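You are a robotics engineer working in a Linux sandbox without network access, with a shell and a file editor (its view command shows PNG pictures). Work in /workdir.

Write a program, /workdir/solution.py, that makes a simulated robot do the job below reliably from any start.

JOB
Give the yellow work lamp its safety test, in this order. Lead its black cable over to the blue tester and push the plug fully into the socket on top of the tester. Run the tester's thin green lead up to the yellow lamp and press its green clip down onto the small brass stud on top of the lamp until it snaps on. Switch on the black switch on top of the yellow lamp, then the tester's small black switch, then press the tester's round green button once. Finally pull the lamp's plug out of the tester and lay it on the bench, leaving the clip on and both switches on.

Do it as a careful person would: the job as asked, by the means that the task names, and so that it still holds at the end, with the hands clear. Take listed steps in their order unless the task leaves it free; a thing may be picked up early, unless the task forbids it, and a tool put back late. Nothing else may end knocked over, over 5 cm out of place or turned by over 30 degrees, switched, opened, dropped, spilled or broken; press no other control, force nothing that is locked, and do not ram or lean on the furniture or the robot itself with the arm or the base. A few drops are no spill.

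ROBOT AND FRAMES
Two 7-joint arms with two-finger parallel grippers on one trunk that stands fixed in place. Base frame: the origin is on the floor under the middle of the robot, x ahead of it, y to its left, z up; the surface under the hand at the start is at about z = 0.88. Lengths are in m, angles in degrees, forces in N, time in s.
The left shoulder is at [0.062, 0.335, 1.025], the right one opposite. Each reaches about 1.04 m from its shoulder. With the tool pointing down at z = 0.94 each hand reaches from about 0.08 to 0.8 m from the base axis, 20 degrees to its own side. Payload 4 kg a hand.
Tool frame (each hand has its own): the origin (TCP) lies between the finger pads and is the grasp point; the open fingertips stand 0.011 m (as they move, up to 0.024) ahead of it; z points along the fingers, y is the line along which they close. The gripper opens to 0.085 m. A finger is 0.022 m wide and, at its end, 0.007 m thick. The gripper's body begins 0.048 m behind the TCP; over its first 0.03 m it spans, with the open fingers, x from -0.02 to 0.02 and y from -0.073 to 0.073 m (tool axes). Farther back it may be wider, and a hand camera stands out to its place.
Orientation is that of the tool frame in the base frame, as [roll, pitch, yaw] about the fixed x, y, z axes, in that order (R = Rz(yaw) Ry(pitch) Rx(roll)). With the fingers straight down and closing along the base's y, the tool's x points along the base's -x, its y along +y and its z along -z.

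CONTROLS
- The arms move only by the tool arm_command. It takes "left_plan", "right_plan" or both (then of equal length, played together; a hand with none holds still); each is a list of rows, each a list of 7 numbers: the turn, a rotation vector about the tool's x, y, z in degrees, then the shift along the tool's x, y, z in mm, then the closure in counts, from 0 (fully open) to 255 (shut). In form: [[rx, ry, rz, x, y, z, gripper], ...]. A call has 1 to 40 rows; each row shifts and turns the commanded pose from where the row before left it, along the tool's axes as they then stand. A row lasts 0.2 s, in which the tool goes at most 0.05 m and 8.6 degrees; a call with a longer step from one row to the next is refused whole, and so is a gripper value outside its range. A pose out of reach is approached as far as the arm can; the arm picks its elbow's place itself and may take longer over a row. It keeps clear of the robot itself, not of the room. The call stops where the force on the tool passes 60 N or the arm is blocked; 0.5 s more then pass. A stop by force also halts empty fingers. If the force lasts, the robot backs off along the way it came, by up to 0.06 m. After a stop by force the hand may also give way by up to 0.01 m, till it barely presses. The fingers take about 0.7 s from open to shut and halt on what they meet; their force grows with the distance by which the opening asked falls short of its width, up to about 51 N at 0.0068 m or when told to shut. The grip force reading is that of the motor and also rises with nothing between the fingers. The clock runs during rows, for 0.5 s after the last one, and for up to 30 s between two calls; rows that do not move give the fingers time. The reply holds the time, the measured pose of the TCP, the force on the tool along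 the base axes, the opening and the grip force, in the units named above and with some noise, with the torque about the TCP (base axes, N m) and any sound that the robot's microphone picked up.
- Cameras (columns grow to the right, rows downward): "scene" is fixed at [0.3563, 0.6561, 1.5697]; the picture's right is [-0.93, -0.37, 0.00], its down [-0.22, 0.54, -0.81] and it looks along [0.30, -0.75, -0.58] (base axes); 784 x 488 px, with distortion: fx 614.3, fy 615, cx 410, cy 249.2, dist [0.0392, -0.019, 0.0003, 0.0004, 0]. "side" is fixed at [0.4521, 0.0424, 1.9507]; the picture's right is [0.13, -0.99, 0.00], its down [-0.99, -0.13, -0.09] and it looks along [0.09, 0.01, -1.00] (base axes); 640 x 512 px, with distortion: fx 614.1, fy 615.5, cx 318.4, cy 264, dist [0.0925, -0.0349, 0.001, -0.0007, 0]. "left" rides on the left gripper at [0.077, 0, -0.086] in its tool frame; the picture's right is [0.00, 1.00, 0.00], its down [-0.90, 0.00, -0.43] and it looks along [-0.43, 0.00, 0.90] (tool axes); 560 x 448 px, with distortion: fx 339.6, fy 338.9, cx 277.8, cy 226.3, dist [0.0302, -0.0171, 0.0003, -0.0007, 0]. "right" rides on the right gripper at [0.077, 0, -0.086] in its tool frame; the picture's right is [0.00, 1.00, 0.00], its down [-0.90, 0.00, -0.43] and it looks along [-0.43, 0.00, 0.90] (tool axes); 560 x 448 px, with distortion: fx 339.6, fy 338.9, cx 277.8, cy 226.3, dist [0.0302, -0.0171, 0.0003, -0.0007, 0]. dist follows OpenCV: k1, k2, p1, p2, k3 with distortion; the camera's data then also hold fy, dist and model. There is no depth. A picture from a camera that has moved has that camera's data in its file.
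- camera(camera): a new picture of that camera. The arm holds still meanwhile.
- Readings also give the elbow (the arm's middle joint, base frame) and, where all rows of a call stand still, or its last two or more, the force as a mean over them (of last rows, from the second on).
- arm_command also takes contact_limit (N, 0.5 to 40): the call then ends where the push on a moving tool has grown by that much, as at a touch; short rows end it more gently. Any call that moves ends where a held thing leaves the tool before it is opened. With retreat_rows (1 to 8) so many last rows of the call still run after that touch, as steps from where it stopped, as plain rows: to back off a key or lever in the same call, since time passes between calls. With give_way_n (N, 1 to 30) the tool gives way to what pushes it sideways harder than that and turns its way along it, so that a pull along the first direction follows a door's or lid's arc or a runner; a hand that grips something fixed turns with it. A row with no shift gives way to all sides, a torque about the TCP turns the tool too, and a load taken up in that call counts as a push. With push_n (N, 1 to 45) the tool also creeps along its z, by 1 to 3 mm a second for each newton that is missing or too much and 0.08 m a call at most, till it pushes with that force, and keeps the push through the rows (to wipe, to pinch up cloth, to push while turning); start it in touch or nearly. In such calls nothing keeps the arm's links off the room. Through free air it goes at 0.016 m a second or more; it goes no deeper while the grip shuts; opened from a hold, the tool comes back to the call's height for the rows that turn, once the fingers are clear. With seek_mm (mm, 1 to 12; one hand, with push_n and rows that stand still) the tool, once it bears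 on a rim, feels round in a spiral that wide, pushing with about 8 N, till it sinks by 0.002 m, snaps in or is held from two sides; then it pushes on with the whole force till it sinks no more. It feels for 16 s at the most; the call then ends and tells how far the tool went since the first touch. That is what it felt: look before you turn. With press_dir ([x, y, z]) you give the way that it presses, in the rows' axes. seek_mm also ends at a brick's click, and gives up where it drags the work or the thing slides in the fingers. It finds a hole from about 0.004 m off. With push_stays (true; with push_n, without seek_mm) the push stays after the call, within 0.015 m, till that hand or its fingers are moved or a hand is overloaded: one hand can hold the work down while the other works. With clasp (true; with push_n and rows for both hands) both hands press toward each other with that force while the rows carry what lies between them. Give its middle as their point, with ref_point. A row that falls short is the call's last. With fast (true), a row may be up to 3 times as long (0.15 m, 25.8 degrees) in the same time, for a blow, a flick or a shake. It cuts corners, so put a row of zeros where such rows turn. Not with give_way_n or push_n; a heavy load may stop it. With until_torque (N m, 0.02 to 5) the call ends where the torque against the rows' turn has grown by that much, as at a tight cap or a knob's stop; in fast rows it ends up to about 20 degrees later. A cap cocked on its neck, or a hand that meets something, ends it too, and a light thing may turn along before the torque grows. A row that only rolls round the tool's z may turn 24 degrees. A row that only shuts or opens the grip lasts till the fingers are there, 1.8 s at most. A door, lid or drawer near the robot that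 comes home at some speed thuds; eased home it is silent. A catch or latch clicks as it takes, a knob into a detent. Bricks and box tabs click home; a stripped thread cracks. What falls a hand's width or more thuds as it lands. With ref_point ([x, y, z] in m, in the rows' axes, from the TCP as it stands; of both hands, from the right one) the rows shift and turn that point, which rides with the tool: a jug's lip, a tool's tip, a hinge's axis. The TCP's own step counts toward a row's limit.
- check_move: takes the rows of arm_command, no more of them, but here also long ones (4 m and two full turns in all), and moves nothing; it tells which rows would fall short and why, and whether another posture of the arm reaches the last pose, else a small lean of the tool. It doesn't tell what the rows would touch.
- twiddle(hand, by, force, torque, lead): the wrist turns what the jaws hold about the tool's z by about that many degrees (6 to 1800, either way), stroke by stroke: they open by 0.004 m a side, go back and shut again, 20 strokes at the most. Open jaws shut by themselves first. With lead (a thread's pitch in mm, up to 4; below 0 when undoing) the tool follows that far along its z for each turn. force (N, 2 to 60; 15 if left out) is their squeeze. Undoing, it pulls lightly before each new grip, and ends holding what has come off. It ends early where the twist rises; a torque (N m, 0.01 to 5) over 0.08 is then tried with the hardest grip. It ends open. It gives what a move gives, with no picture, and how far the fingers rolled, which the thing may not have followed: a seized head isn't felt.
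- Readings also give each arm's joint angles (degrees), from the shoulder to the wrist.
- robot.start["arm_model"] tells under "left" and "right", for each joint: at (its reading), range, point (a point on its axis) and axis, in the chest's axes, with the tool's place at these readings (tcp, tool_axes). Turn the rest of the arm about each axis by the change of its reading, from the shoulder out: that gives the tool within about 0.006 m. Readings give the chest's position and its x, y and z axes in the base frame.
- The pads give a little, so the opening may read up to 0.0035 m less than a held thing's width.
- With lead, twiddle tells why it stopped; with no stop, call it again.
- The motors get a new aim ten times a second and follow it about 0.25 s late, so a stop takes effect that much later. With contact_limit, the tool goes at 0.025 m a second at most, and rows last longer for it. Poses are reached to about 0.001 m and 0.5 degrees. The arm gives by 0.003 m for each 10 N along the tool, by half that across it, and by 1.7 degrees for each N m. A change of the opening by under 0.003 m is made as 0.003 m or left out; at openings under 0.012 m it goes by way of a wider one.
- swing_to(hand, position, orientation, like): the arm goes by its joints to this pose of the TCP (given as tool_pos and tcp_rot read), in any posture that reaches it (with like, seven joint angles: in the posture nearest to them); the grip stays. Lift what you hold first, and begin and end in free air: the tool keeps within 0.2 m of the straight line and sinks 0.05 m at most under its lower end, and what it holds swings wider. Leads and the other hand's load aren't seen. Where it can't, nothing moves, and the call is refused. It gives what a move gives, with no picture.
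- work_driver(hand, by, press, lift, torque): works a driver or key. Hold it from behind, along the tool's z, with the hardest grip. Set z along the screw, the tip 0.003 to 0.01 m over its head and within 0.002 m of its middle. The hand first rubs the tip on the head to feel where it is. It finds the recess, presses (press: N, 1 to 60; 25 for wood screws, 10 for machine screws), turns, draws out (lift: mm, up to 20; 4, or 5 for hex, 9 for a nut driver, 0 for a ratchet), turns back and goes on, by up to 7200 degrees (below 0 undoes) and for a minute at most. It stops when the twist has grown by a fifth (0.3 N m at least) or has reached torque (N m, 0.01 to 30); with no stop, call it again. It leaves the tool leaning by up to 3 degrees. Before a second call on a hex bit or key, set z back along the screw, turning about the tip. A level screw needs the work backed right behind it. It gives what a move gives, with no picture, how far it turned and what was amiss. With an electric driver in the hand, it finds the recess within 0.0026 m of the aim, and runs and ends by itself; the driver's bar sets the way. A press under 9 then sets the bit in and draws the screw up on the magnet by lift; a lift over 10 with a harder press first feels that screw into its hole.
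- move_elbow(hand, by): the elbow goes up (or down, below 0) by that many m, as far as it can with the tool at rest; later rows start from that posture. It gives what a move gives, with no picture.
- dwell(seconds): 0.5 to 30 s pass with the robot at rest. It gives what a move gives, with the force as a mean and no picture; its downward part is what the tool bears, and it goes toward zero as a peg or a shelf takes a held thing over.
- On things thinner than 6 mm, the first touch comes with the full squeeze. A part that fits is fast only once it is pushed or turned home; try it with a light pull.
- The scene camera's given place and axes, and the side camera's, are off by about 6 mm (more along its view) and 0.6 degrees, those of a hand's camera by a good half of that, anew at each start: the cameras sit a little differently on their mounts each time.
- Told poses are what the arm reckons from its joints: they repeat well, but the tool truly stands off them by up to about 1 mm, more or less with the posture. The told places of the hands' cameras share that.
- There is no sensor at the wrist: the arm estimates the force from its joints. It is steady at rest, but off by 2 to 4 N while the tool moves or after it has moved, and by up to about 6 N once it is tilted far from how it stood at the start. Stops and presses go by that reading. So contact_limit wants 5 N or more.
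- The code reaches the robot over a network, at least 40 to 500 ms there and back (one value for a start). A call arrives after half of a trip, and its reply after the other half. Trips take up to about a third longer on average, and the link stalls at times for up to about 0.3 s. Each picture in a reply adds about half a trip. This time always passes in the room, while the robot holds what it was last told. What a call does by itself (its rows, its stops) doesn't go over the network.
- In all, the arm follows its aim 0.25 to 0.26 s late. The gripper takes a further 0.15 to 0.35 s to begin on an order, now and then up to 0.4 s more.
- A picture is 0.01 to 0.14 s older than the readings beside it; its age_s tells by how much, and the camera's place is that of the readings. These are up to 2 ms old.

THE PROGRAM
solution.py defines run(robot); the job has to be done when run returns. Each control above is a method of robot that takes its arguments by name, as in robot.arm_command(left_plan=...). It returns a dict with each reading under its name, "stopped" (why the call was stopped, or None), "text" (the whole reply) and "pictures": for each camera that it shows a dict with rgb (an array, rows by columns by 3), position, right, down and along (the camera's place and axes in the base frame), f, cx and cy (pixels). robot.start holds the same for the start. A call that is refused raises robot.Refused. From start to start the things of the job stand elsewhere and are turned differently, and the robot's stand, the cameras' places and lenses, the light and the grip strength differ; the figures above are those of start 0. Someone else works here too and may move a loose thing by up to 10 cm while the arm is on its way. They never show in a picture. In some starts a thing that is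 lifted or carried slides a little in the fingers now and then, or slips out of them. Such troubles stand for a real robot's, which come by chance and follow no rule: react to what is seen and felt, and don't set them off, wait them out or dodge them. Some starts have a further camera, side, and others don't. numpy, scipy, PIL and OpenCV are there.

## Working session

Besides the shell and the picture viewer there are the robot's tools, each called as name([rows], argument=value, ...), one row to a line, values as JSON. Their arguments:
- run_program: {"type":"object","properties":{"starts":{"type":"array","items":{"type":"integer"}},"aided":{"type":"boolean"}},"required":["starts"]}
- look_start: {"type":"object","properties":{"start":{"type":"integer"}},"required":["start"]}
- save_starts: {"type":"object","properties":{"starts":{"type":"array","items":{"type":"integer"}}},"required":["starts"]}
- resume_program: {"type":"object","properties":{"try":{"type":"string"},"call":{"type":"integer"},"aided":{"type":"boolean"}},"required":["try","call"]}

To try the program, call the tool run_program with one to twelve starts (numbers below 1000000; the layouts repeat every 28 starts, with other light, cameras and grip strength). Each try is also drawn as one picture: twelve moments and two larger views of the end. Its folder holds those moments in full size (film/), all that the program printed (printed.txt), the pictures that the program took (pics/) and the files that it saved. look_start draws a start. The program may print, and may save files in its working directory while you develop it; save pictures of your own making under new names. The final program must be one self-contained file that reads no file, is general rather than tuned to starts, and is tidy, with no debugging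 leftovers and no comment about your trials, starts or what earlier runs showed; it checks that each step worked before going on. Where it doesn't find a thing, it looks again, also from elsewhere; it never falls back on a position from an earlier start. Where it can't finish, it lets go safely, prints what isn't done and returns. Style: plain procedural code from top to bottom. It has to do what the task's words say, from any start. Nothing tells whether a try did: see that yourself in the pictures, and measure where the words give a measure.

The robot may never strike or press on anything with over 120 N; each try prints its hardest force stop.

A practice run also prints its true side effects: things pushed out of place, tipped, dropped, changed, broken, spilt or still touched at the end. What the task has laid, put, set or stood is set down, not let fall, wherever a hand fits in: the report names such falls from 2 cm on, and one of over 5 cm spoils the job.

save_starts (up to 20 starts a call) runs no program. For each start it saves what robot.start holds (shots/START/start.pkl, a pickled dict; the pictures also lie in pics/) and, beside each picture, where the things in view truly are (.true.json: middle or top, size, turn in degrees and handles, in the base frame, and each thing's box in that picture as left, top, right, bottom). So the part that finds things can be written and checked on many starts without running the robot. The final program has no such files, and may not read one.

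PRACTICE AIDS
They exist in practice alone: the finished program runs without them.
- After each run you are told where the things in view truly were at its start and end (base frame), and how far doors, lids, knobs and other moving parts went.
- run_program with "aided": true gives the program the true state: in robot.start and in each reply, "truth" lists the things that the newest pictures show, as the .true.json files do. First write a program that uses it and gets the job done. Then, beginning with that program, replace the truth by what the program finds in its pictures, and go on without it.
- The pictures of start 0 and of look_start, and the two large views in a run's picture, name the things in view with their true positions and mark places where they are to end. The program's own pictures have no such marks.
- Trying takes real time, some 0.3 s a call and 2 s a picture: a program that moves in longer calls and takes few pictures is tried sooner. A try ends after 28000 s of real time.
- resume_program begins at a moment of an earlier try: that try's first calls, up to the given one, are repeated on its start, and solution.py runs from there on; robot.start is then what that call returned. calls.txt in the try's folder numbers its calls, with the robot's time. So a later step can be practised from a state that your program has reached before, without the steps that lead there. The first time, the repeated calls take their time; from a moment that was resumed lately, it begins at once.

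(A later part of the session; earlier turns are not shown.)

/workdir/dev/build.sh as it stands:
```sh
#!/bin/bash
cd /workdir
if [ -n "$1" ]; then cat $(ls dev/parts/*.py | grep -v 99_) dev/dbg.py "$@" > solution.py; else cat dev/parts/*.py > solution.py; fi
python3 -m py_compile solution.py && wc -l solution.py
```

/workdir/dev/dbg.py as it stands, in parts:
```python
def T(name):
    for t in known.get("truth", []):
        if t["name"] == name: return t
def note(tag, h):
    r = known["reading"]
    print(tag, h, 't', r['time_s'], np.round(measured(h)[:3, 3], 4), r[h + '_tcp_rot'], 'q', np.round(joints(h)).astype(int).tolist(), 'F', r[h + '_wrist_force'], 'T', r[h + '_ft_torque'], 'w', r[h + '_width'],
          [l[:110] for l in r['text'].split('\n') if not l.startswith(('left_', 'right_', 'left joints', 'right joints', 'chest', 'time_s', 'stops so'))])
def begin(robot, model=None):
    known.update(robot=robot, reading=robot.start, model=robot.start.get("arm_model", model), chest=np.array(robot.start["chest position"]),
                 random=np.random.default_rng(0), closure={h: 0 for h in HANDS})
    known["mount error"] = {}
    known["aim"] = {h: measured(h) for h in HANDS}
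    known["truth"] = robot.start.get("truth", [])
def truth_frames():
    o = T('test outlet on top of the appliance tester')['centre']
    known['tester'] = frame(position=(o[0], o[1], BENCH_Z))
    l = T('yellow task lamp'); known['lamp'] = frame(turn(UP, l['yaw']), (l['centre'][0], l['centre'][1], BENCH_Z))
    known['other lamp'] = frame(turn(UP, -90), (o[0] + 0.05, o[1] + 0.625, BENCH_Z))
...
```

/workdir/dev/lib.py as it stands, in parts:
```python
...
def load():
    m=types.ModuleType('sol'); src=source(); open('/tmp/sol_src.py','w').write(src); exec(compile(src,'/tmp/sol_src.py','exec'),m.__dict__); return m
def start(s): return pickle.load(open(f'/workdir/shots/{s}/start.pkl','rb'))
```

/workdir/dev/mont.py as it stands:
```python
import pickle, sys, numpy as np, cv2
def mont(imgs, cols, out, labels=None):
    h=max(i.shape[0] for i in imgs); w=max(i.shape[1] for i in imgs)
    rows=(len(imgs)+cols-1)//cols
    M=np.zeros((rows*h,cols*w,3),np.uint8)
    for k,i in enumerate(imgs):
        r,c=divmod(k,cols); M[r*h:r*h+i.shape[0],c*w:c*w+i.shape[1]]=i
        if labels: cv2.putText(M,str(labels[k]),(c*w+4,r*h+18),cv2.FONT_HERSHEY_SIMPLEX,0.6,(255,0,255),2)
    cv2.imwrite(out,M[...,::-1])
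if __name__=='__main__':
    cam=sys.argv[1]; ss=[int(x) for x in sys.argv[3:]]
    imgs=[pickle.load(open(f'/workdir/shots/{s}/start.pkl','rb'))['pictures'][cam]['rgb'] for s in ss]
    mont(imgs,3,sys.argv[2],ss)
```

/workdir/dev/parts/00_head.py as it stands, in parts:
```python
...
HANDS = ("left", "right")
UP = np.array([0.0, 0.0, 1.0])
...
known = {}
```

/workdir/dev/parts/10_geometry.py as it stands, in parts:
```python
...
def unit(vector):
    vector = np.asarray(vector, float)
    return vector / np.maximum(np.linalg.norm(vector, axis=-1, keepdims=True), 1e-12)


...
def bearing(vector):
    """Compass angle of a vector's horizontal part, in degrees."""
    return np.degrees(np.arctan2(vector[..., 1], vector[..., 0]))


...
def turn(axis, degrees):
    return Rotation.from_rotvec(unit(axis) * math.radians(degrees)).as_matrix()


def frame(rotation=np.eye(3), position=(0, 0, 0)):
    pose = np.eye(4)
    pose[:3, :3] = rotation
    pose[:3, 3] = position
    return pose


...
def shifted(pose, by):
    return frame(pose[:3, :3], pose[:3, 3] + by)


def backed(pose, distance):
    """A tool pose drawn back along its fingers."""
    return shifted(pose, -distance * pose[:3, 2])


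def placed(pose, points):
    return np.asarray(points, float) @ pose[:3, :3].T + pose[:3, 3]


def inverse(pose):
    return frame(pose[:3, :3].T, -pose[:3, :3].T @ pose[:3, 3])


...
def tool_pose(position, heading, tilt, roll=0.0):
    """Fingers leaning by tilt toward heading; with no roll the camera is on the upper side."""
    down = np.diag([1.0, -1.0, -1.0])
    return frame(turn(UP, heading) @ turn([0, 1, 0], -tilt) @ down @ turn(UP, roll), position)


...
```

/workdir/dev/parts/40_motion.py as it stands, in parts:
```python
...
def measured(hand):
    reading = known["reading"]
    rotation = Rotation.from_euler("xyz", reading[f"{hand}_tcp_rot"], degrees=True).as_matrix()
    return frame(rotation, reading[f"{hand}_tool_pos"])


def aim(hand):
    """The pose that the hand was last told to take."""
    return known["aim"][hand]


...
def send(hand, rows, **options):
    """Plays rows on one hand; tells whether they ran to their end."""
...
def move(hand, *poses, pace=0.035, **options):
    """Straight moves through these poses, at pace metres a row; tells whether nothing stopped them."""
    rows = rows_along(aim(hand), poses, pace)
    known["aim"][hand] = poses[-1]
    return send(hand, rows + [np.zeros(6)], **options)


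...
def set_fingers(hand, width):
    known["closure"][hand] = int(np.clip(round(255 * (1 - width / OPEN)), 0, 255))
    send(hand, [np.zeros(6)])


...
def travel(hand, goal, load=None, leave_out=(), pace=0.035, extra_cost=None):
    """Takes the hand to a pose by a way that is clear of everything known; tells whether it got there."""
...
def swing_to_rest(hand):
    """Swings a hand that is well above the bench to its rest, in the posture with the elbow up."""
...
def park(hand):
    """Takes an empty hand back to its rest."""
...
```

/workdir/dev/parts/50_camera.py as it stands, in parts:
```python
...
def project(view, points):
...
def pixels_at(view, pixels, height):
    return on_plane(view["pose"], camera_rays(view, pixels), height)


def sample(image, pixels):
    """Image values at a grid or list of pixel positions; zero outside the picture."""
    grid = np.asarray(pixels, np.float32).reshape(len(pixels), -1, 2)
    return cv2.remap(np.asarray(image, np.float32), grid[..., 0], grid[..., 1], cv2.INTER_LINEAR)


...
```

View /tmp/v/a.png

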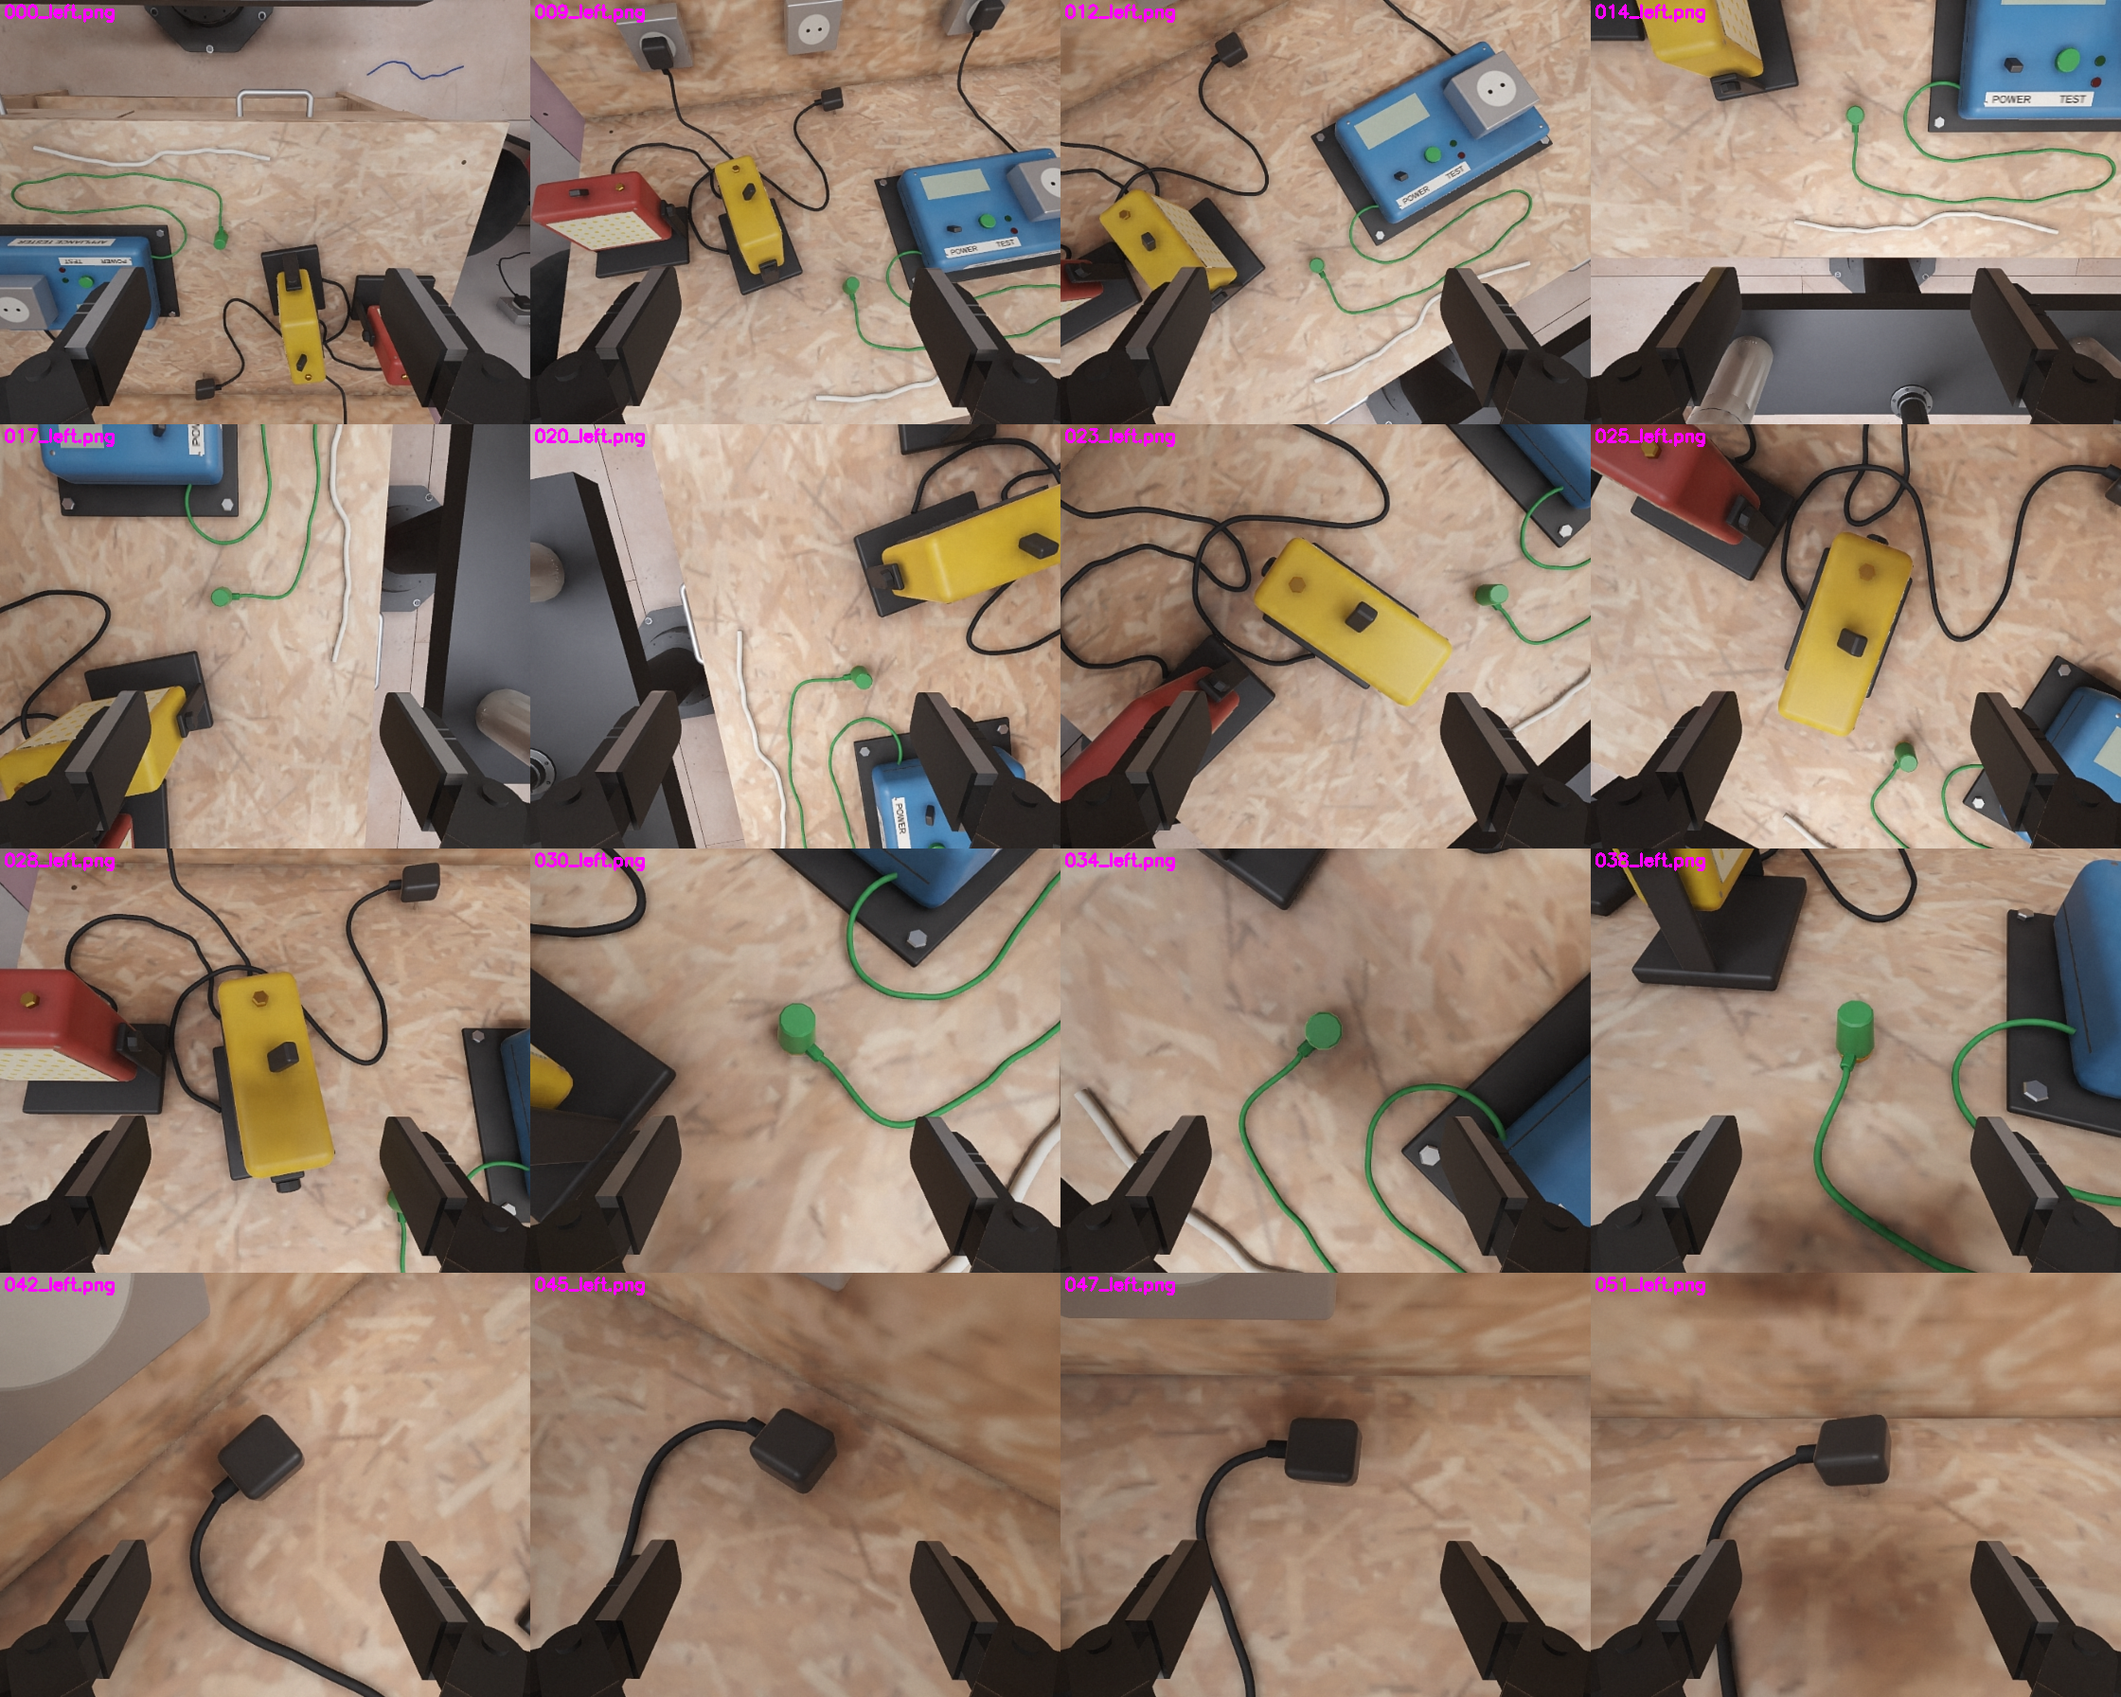

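View /tmp/v/b.png

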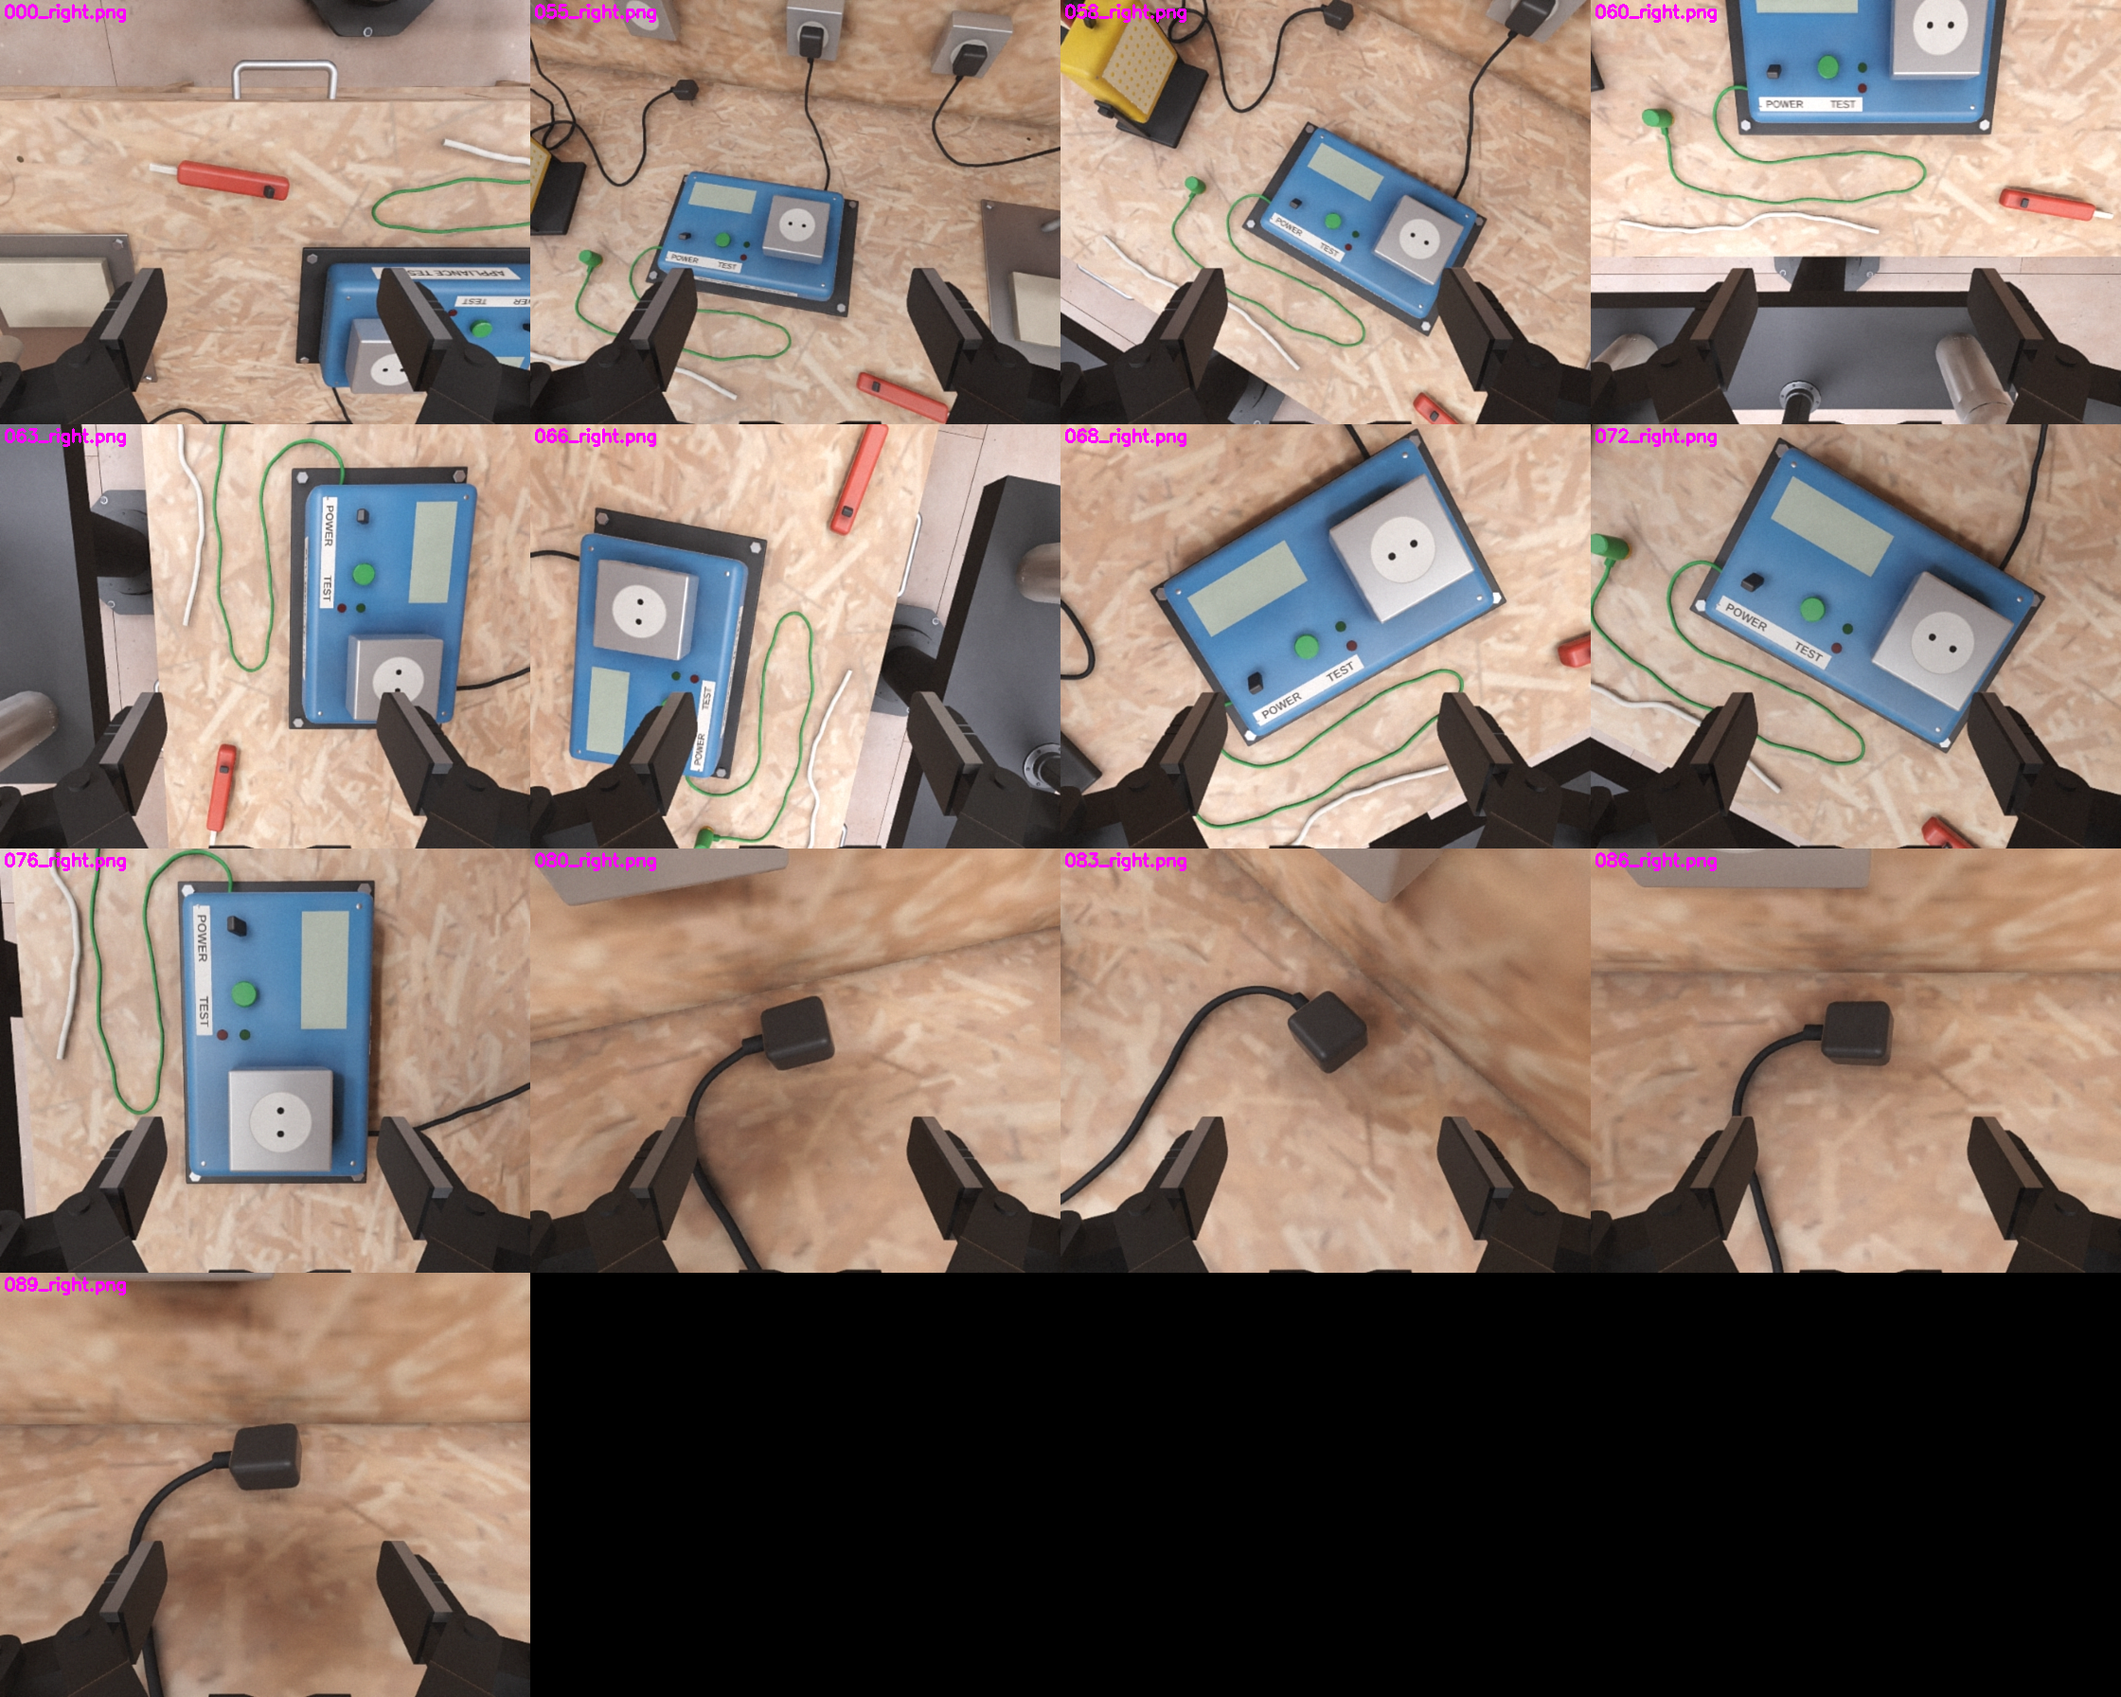

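```bash
cd /workdir; cat > /tmp/t1.py <<'E'
import sys,pickle,numpy as np,cv2
sys.path.insert(0,'dev'); import lib
m=lib.load()
D=pickle.load(open('runs/008_start0/views.pkl','rb'))
for t in D['truth']:
    if any(k in t['name'] for k in ('lamp','clip','tester','test')): print({k:v for k,v in t.items() if k!='box'})
for h in ('left','right'):
    for k in D:
        if k.startswith(h):
            for v in D[k]:
                rel=m.inverse(v['tool'])@v['told']
                print(k,np.round(rel[:3,3]*1000,2),np.round(m.Rotation.from_matrix(rel[:3,:3]).as_euler('xyz',degrees=True),2),v.get('age_s'))
print({k:(v if k!='rgb' else 0) for k,v in D['left cal'][0].items()})
E
python3 /tmp/t1.py
```

```text
{'name': 'yellow task lamp plug', 'centre': [0.871, 0.069, 0.902], 'size': [0.036, 0.04, 0.045], 'yaw': 174.0, 'tilt': 15, 'foot_top_z': [0.875, 0.929]}
{'name': 'test outlet on top of the appliance tester', 'centre': [0.6, -0.195, 0.958], 'size': [0.084, 0.084, 0.035], 'yaw': 90.0, 'tilt': 0, 'foot_top_z': [0.94, 0.975]}
{'name': 'yellow task lamp', 'centre': [0.613, 0.248, 0.967], 'size': [0.154, 0.1, 0.174], 'yaw': 11.0, 'tilt': 0, 'foot_top_z': [0.88, 1.054]}
{'name': 'yellow task lamp switch', 'centre': [0.614, 0.243, 1.06], 'handles': [[0.614, 0.24, 1.065]], 'moves': 'turns', 'axis': [-0.98, -0.18, 0.0], 'pivot': [0.613, 0.248, 1.051], 'now': -0.0, 'shut_open': [0.0, 60.0]}
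{'name': 'appliance tester power switch', 'centre': [0.565, -0.035, 0.95], 'handles': [[0.562, -0.035, 0.955]], 'moves': 'turns', 'axis': [0.0, 1.0, 0.0], 'pivot': [0.57, -0.035, 0.941], 'now': -0.0, 'shut_open': [0.0, 60.0]}
{'name': 'appliance tester test button', 'centre': [0.57, -0.09, 0.944], 'handles': [[0.57, -0.09, 0.948]], 'moves': 'slides', 'axis': [0.0, 0.0, -1.0], 'now': -0.0, 'shut_open': [0.0, 0.004]}
{'name': 'earth test lead', 'centre': [0.459, -0.034, 0.883], 'corners': [[0.435, -0.2, 0.882], [0.46, -0.207, 0.882], [0.502, 0.12, 0.888], [0.445, 0.118, 0.882]], 'top_z': 0.9}
{'name': 'green earth clip', 'centre': [0.52, 0.12, 0.897], 'size': [0.024, 0.024, 0.034], 'yaw': -90.0, 'tilt': 0, 'foot_top_z': [0.88, 0.914]}
left cal [ 76.04  -0.88 -85.9 ] [-25.45   0.12  90.03] 0.038
left cal [ 76.27  -0.44 -85.71] [-2.542e+01  3.000e-02  9.011e+01] 0.026
left cal [ 76.77  -1.27 -85.05] [-25.5    0.11  89.97] 0.028
left cal [ 75.91  -0.1  -85.17] [-2.547e+01  1.000e-02  9.001e+01] 0.028
left cal [ 77.41  -0.12 -84.96] [-25.55   0.11  90.06] 0.031
left lamp [ 76.06  -0.66 -85.44] [-2.540e+01 -2.000e-02  8.996e+01] 0.047
left lamp [ 76.87  -0.66 -84.91] [-2.550e+01  5.000e-02  9.005e+01] 0.053
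left lamp [ 76.32  -1.05 -85.66] [-25.42   0.11  90.02] 0.048
left clip [ 75.88  -0.2  -85.65] [-25.45  -0.    90.03] 0.026
left clip [ 77.02  -0.69 -85.04] [-2.544e+01  4.000e-02  9.001e+01] 0.024
left clip [ 76.15  -0.81 -85.5 ] [-2.547e+01  6.000e-02  8.997e+01] 0.049
left plug [ 75.72  -0.6  -85.78] [-2.541e+01 -1.000e-02  9.000e+01] 0.049
left plug [ 76.49  -0.57 -85.54] [-25.47   0.14  89.97] 0.029
left plug [ 76.3   -0.69 -85.18] [-2.546e+01  1.000e-02  9.002e+01] 0.022
left plug [ 75.91  -0.9  -85.51] [-25.44   0.1   89.99] 0.023
right cal [ 76.16   0.79 -85.06] [-25.47   0.1   90.02] 0.038
right cal [ 75.44   0.75 -85.49] [-2.537e+01  7.000e-02  9.001e+01] 0.047
right cal [ 76.7    0.94 -85.09] [-2.545e+01  2.000e-02  9.002e+01] 0.029
right cal [ 76.02  -0.21 -85.07] [-2.555e+01  6.000e-02  9.003e+01] 0.055
right cal [ 7.747e+01  5.000e-02 -8.492e+01] [-2.547e+01 -2.000e-02  9.002e+01] 0.035
right tester [ 77.02   0.36 -85.34] [-2.541e+01 -6.000e-02  9.003e+01] 0.042
right tester [ 76.12   0.65 -85.31] [-25.42   0.12  90.03] 0.047
right tester [ 7.596e+01  8.000e-02 -8.548e+01] [-2.556e+01  9.000e-02  9.004e+01] 0.051
right plug [ 75.86   0.54 -85.04] [-25.44   0.11  90.01] 0.029
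right plug [ 75.85   0.73 -85.56] [-25.48   0.1   89.98] 0.049
right plug [ 75.73  -0.   -85.28] [-2.542e+01  3.000e-02  8.996e+01] 0.035
right plug [ 75.8    0.89 -85.62] [-2.541e+01  1.000e-02  8.998e+01] 0.052
{'position': array([0.4321, 0.2238, 1.384 ]), 'right': array([-0.1773, -0.9842,  0.001 ]), 'down': array([-0.8939,  0.1606, -0.4186]), 'along': array([ 0.4119, -0.0752, -0.9081]), 'f': 339.6, 'cx': 277.8, 'cy': 226.3, 'fy': 338.9, 'dist': array([ 0.0302, -0.0171,  0.0003, -0.0007,  0.    ]), 'model': 'radial', 'age_s': 0.038, 'rgb': 0, 'camera': 'left', 'told': array([[-1.77292383e-01, -8.93866244e-01,  4.11907773e-01,
         4.32100000e-01],
       [-9.84157717e-01,  1.60593935e-01, -7.52014191e-02,
         2.23800000e-01],
       [ 9.99957038e-04, -4.18584192e-01, -9.08117136e-01,
         1.38400000e+00],
       [ 0.00000000e+00,  0.00000000e+00,  0.00000000e+00,
         1.00000000e+00]]), 'pose': array([[-0.1721314 , -0.89543365,  0.41069068,  0.432409  ],
       [-0.98506967,  0.15522558, -0.07453079,  0.22433852],
       [ 0.00291682, -0.41725784, -0.9087232 ,  1.38104826],
       [ 0.        ,  0.        ,  0.        ,  1.        ]]), 'arms': {'left': (array([ -4.1, -20.5, -14.6, 100.5,  -4.8,  49.2,  -0.5]), 0.0853), 'right': (array([ -8. , -16.1,   1. ,  88.8,  -5. ,  72.5,   9. ]), 0.0853)}, 'tool': array([[ 6.30190035e-01, -1.75366726e-01,  7.56377572e-01,
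         4.49000000e-01],
       [-1.12253942e-01, -9.84503180e-01, -1.34731366e-01,
         2.19900000e-01],
       [ 7.68283524e-01, -6.93889390e-17, -6.40109699e-01,
         1.27060000e+00],
       [ 0.00000000e+00,  0.00000000e+00,  0.00000000e+00,
         1.00000000e+00]])}
```

```bash
cd /workdir; cat > /tmp/t1.py <<'E'
import sys,pickle,numpy as np,cv2
np.set_printoptions(suppress=True,precision=4,linewidth=200)
sys.path.insert(0,'dev'); import lib
m=lib.load()
D=pickle.load(open('runs/008_start0/views.pkl','rb'))
for s in range(6):
  S=lib.start(s); m.known['reading']=S
  for h in ('left','right'):
    v=S['pictures'][h]; told=m.frame(m.unit([v["right"], v["down"], v["along"]]).T, v["position"])
    rel=m.inverse(m.measured(h))@told; print(s,h,np.round(rel[:3,3]*1000,2),np.round(m.Rotation.from_matrix(rel[:3,:3]).as_euler('xyz',degrees=True),2))
mount=m.frame(m.Rotation.from_euler('xyz',[-25.46,0,90],degrees=True).as_matrix(),[0.077,0,-0.086])
for h in ('left','right'):
    for v in D[h+' cal']:
        t=v['told']@m.inverse(mount); print(t[:3,3],v['tool'][:3,3])
# holes
for k in ('right tester','right cal'):
  for v in D[k]:
    for key in ('told','pose'):
        w=dict(v,pose=v[key]); px=m.project(w,[[0.6,-0.195+0.0095,0.977],[0.6,-0.195-0.0095,0.977]])
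        g=cv2.cvtColor(v['rgb'],cv2.COLOR_RGB2GRAY).astype(float)
        out=[]
        for p in px:
            x,y=np.round(p).astype(int)
            if x<10 or y<10 or x>550 or y>438: continue
            P=g[y-9:y+10,x-9:x+10]; W=np.clip(np.median(P)*0.7-P,0,None); yy,xx=np.mgrid[-9:10,-9:10]
            if W.sum()>0: out.append(m.pixels_at(w,[[x+(W*xx).sum()/W.sum(),y+(W*yy).sum()/W.sum()]],0.977)[0])
        if len(out)==2: print(k,key,(np.mean(out,0)-[0.6,-0.195,0.977])*1000,np.linalg.norm(out[0]-out[1])*1000)
E
python3 /tmp/t1.py
```

```text
0 left [ 76.5   0.9 -85. ] [-25.6   -0.07  90.06]
0 right [ 77.    -0.55 -85.1 ] [-25.57  -0.04  90.04]
1 left [ 76.     0.27 -85.4 ] [-25.47   0.05  90.02]
1 right [ 77.3   -0.19 -85.  ] [-25.52   0.06  89.93]
2 left [ 76.55   0.13 -85.53] [-25.44  -0.01  90.03]
2 right [ 77.2   -0.15 -85.3 ] [-25.5   -0.01  89.99]
3 left [ 76.5  -0.6 -85.4] [-25.43   0.06  89.92]
3 right [ 77.     0.65 -85.2 ] [-25.46   0.07  89.9 ]
4 left [ 76.1    0.13 -85.3 ] [-25.52  -0.    90.  ]
4 right [ 77.25  -0.02 -85.07] [-25.57   0.02  89.95]
5 left [ 77.    0.4 -85.4] [-25.48  -0.05  90.03]
5 right [ 76.6   -0.53 -85.5 ] [-25.51   0.02  90.02]
[0.4486 0.2207 1.2698] [0.449  0.2199 1.2706]
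[0.4994 0.1204 1.2497] [0.4994 0.1198 1.2504]
[0.4492 0.1215 1.1996] [0.4493 0.1204 1.2005]
[0.4703 0.1506 1.1696] [0.4702 0.1498 1.1707]
[0.4499 0.2005 1.1699] [0.4498 0.2    1.1707]
[ 0.45   -0.2201  1.2692] [ 0.4497 -0.2192  1.2705]
[ 0.4998 -0.1204  1.2494] [ 0.5001 -0.1193  1.2507]
[ 0.4501 -0.1204  1.2002] [ 0.4502 -0.1195  1.2012]
[ 0.4704 -0.1503  1.17  ] [ 0.4706 -0.1494  1.1711]
[ 0.4505 -0.1999  1.1698] [ 0.4504 -0.1992  1.1707]
right tester told [-2.6949  0.0732  0.    ] 18.173967530673153
right tester pose [ 0.2708 -0.0557  0.    ] 18.780879353002312
right tester told [ 0.299 -1.004  0.   ] 18.177506430415757
right tester pose [ 0.0812 -0.038   0.    ] 18.822066606998252
right tester told [2.9284 1.3355 0.    ] 18.19612645473986
right tester pose [0.1545 0.0904 0.    ] 18.853049220236887
right cal told [ 0.8131 -3.4633  0.    ] 18.70034753251735
right cal pose [-0.3061 -0.6365  0.    ] 19.047996827613577
right cal told [0.4154 0.044  0.    ] 18.41122551657742
right cal pose [-0.4843  0.1952  0.    ] 18.82548581708566
right cal told [-4.5275 -1.576   0.    ] 18.46160889906382
right cal pose [-0.1666 -0.016   0.    ] 18.89675677183554
right cal told [-3.0366 -1.4078  0.    ] 23.882425159452477
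right cal pose [-1.651  -2.0228  0.    ] 23.561218000649877
right cal told [-6.8181 -1.6133  0.    ] 18.378642617220137
right cal pose [-0.4922 -1.147   0.    ] 18.89557067854592
```

```bash
cd /workdir; cat > /tmp/t1.py <<'E'
import sys,pickle,numpy as np,cv2
np.set_printoptions(suppress=True,precision=4,linewidth=200)
sys.path.insert(0,'dev'); import lib
from mont import mont
m=lib.load()
D=pickle.load(open('runs/008_start0/views.pkl','rb'))
L=m.frame(m.turn(m.UP,10.6),(0.613,0.248,0.88))
ims=[]
for v in D['left lamp']+D['left cal'][:2]:
    xs=np.arange(-0.09,0.09,0.0002); ys=np.arange(0.04,-0.04,-0.0002)
    X,Y=np.meshgrid(xs,ys); P=m.placed(L,np.stack([X,Y,np.full_like(X,0.170)],-1))
    im=m.sample(v['rgb'],m.project(v,P)).clip(0,255).astype(np.uint8).copy()
    for x in range(-80,81,10): cv2.line(im,((x+90)*5,0),((x+90)*5,12 if x else 400),(255,0,255),1)
    for y in range(-30,31,10): cv2.line(im,(0,(40-y)*5),(12 if y else 900,(40-y)*5),(255,0,255),1)
    ims.append(im)
mont(ims,2,'/tmp/v/a.png')
E
python3 /tmp/t1.py
```

```text
(no output)
```

View /tmp/v/a.png

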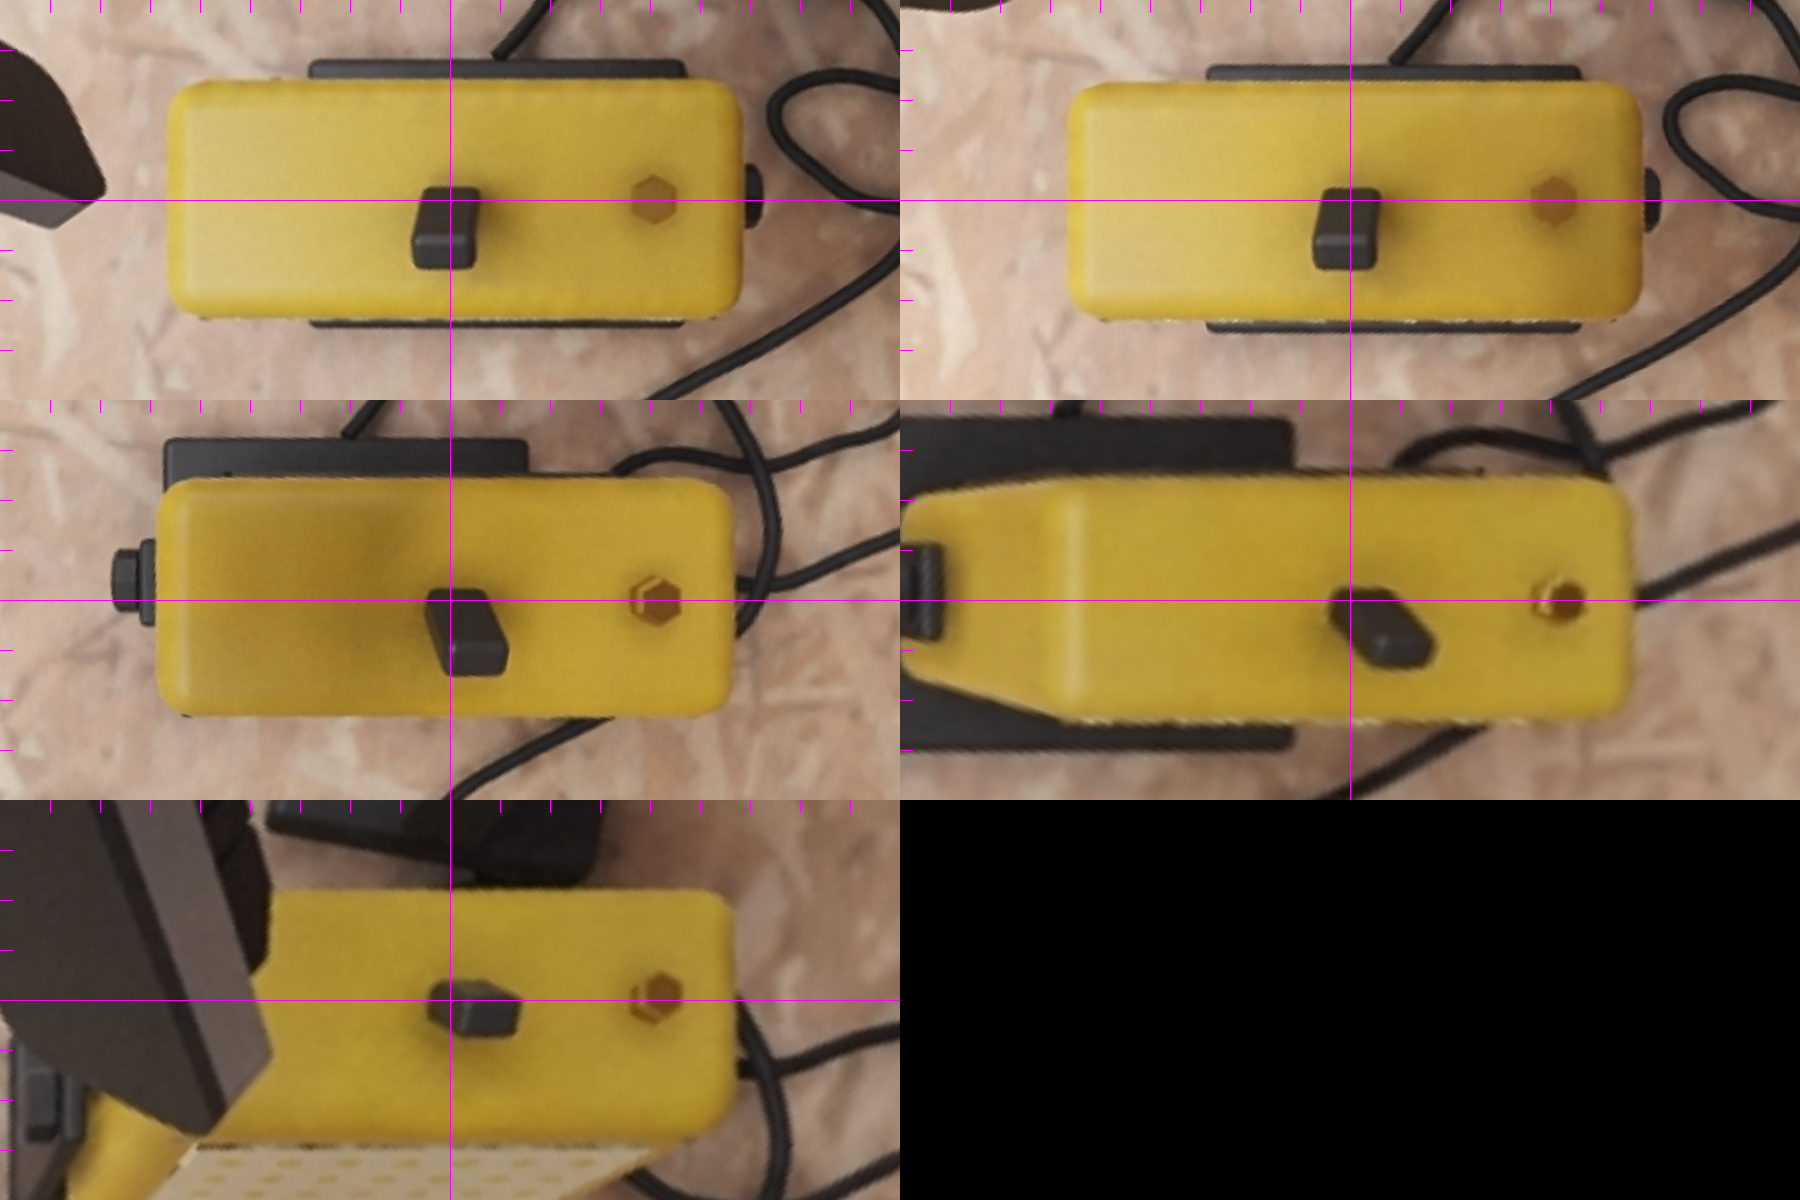

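```bash
cd /workdir; cat > dev/x_mech.py <<'E'

def look(h):
    r = known["robot"].camera(camera=h)
    if r.get("truth"): known["truth"] = r["truth"] + known["truth"]
def show(*names):
    for n in names:
        t = T(n); print('   ', n, {k: t.get(k) for k in ('centre', 'yaw', 'tilt', 'now') if k in t})
def still(h, n=3, **o):
    return send(h, [np.zeros(6)] * n, **o)
def run(robot):
    begin(robot); truth_frames()
    for h in HANDS:
        if measured(h)[2, 3] < 1.2: move(h, shifted(measured(h), [0, 0, 0.07]))
        swing_to_rest(h)
    look('scene'); truth_frames()
    h = 'left'
    c = np.array(T('green earth clip')['centre'])
    grasp = backed(tool_pose(c + [0, 0, 0.006], 0, 20), 0.012)
    set_fingers(h, 0.05)
    print(travel(h, backed(grasp, 0.06))); note('pre', h); look(h)
    move(h, grasp, pace=0.015); look(h)
    set_fingers(h, 0); note('grip', h); look(h); show('green earth clip')
    move(h, shifted(grasp, [0, 0, 0.05])); look(h); show('green earth clip')
    hold = inverse(aim(h)) @ frame(position=T('green earth clip')['centre'])
    sw = T('yellow task lamp switch'); ax = -unit(sw['axis']); piv = np.array(sw['pivot'])
    stud = piv + 0.041 * ax; stud[2] = 1.054
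    over = frame(position=stud + [0, 0, 0.017 + 0.012]) @ inverse(hold)
    print(travel(h, shifted(over, [0, 0, 0.03]), load=np.array([[0, 0, 0.02, 0.025]]))); look(h)
    move(h, over); still(h); note('over', h); look(h); show('green earth clip', 'yellow task lamp')
    move(h, shifted(over, [0, 0, -0.025]), pace=0.002, contact_limit=6); note('touch', h); look(h); show('green earth clip', 'yellow task lamp')
    down = (aim(h)[:3, :3].T @ -UP).tolist()
    for n in (10, 20, 30):
        still(h, 8, push_n=n, press_dir=down); note(f'push {n}', h); print(known['reading']['text'][-400:]); look(h); show('green earth clip', 'yellow task lamp')
    for k in range(5):
        move(h, shifted(aim(h), [0, 0, 0.001])); still(h); note('pull', h)
    look(h); show('green earth clip', 'yellow task lamp')
    move(h, shifted(aim(h), [0, 0, -0.004]))
    set_fingers(h, 0.04); note('open', h)
    move(h, backed(aim(h), 0.07)); look(h); show('green earth clip', 'yellow task lamp')
    # lamp toggle
    set_fingers(h, 0)
    back = np.cross(UP, ax)
    tip = piv - 0.03 * back; tip[2] = 1.05 + 0.009
    p = backed(tool_pose(tip, bearing(ax), 10), 0.024)
    print(travel(h, shifted(p, [0, 0, 0.04]), leave_out=('lamp switch',))); move(h, p); still(h); note('by toggle', h); look(h)
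    for k in range(14):
        move(h, shifted(aim(h), back * 0.002)); still(h); note(f'toggle {k}', h)
        if k % 2: look(h); show('yellow task lamp switch', 'yellow task lamp')
    move(h, shifted(aim(h), [0, 0, 0.06])); look(h); show('yellow task lamp switch', 'yellow task lamp', 'green earth clip')
    park(h)
    h = 'right'
    set_fingers(h, 0)
    piv = np.array(T('appliance tester power switch')['pivot'])
    p = backed(tool_pose(piv + [-0.035, 0, 0.008], 0, 10), 0.024)
    print(travel(h, shifted(p, [0, 0, 0.05]))); move(h, p); still(h); note('by toggle', h); look(h)
    for k in range(14):
        move(h, shifted(aim(h), [0.002, 0, 0])); still(h); note(f'toggle {k}', h)
        if k % 2: look(h); show('appliance tester power switch')
    move(h, shifted(aim(h), [0, 0, 0.04])); look(h); show('appliance tester power switch')
    b = np.array(T('appliance tester test button')['handles'][0])
    p = backed(tool_pose(b + [0, 0, 0.004], 0, 0), 0.024)
    move(h, shifted(p, [0, 0, 0.04]), p); still(h); note('button', h)
    for k in range(12):
        move(h, shifted(aim(h), [0, 0, -0.001])); still(h); note(f'button {k}', h)
        if k % 3 == 2: look('scene'); show('appliance tester test button')
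    move(h, shifted(aim(h), [0, 0, 0.1])); note('up', h); look(h)
    park(h); look(h)
E
dev/build.sh dev/x_mech.py
```

```text
644 solution.py
```

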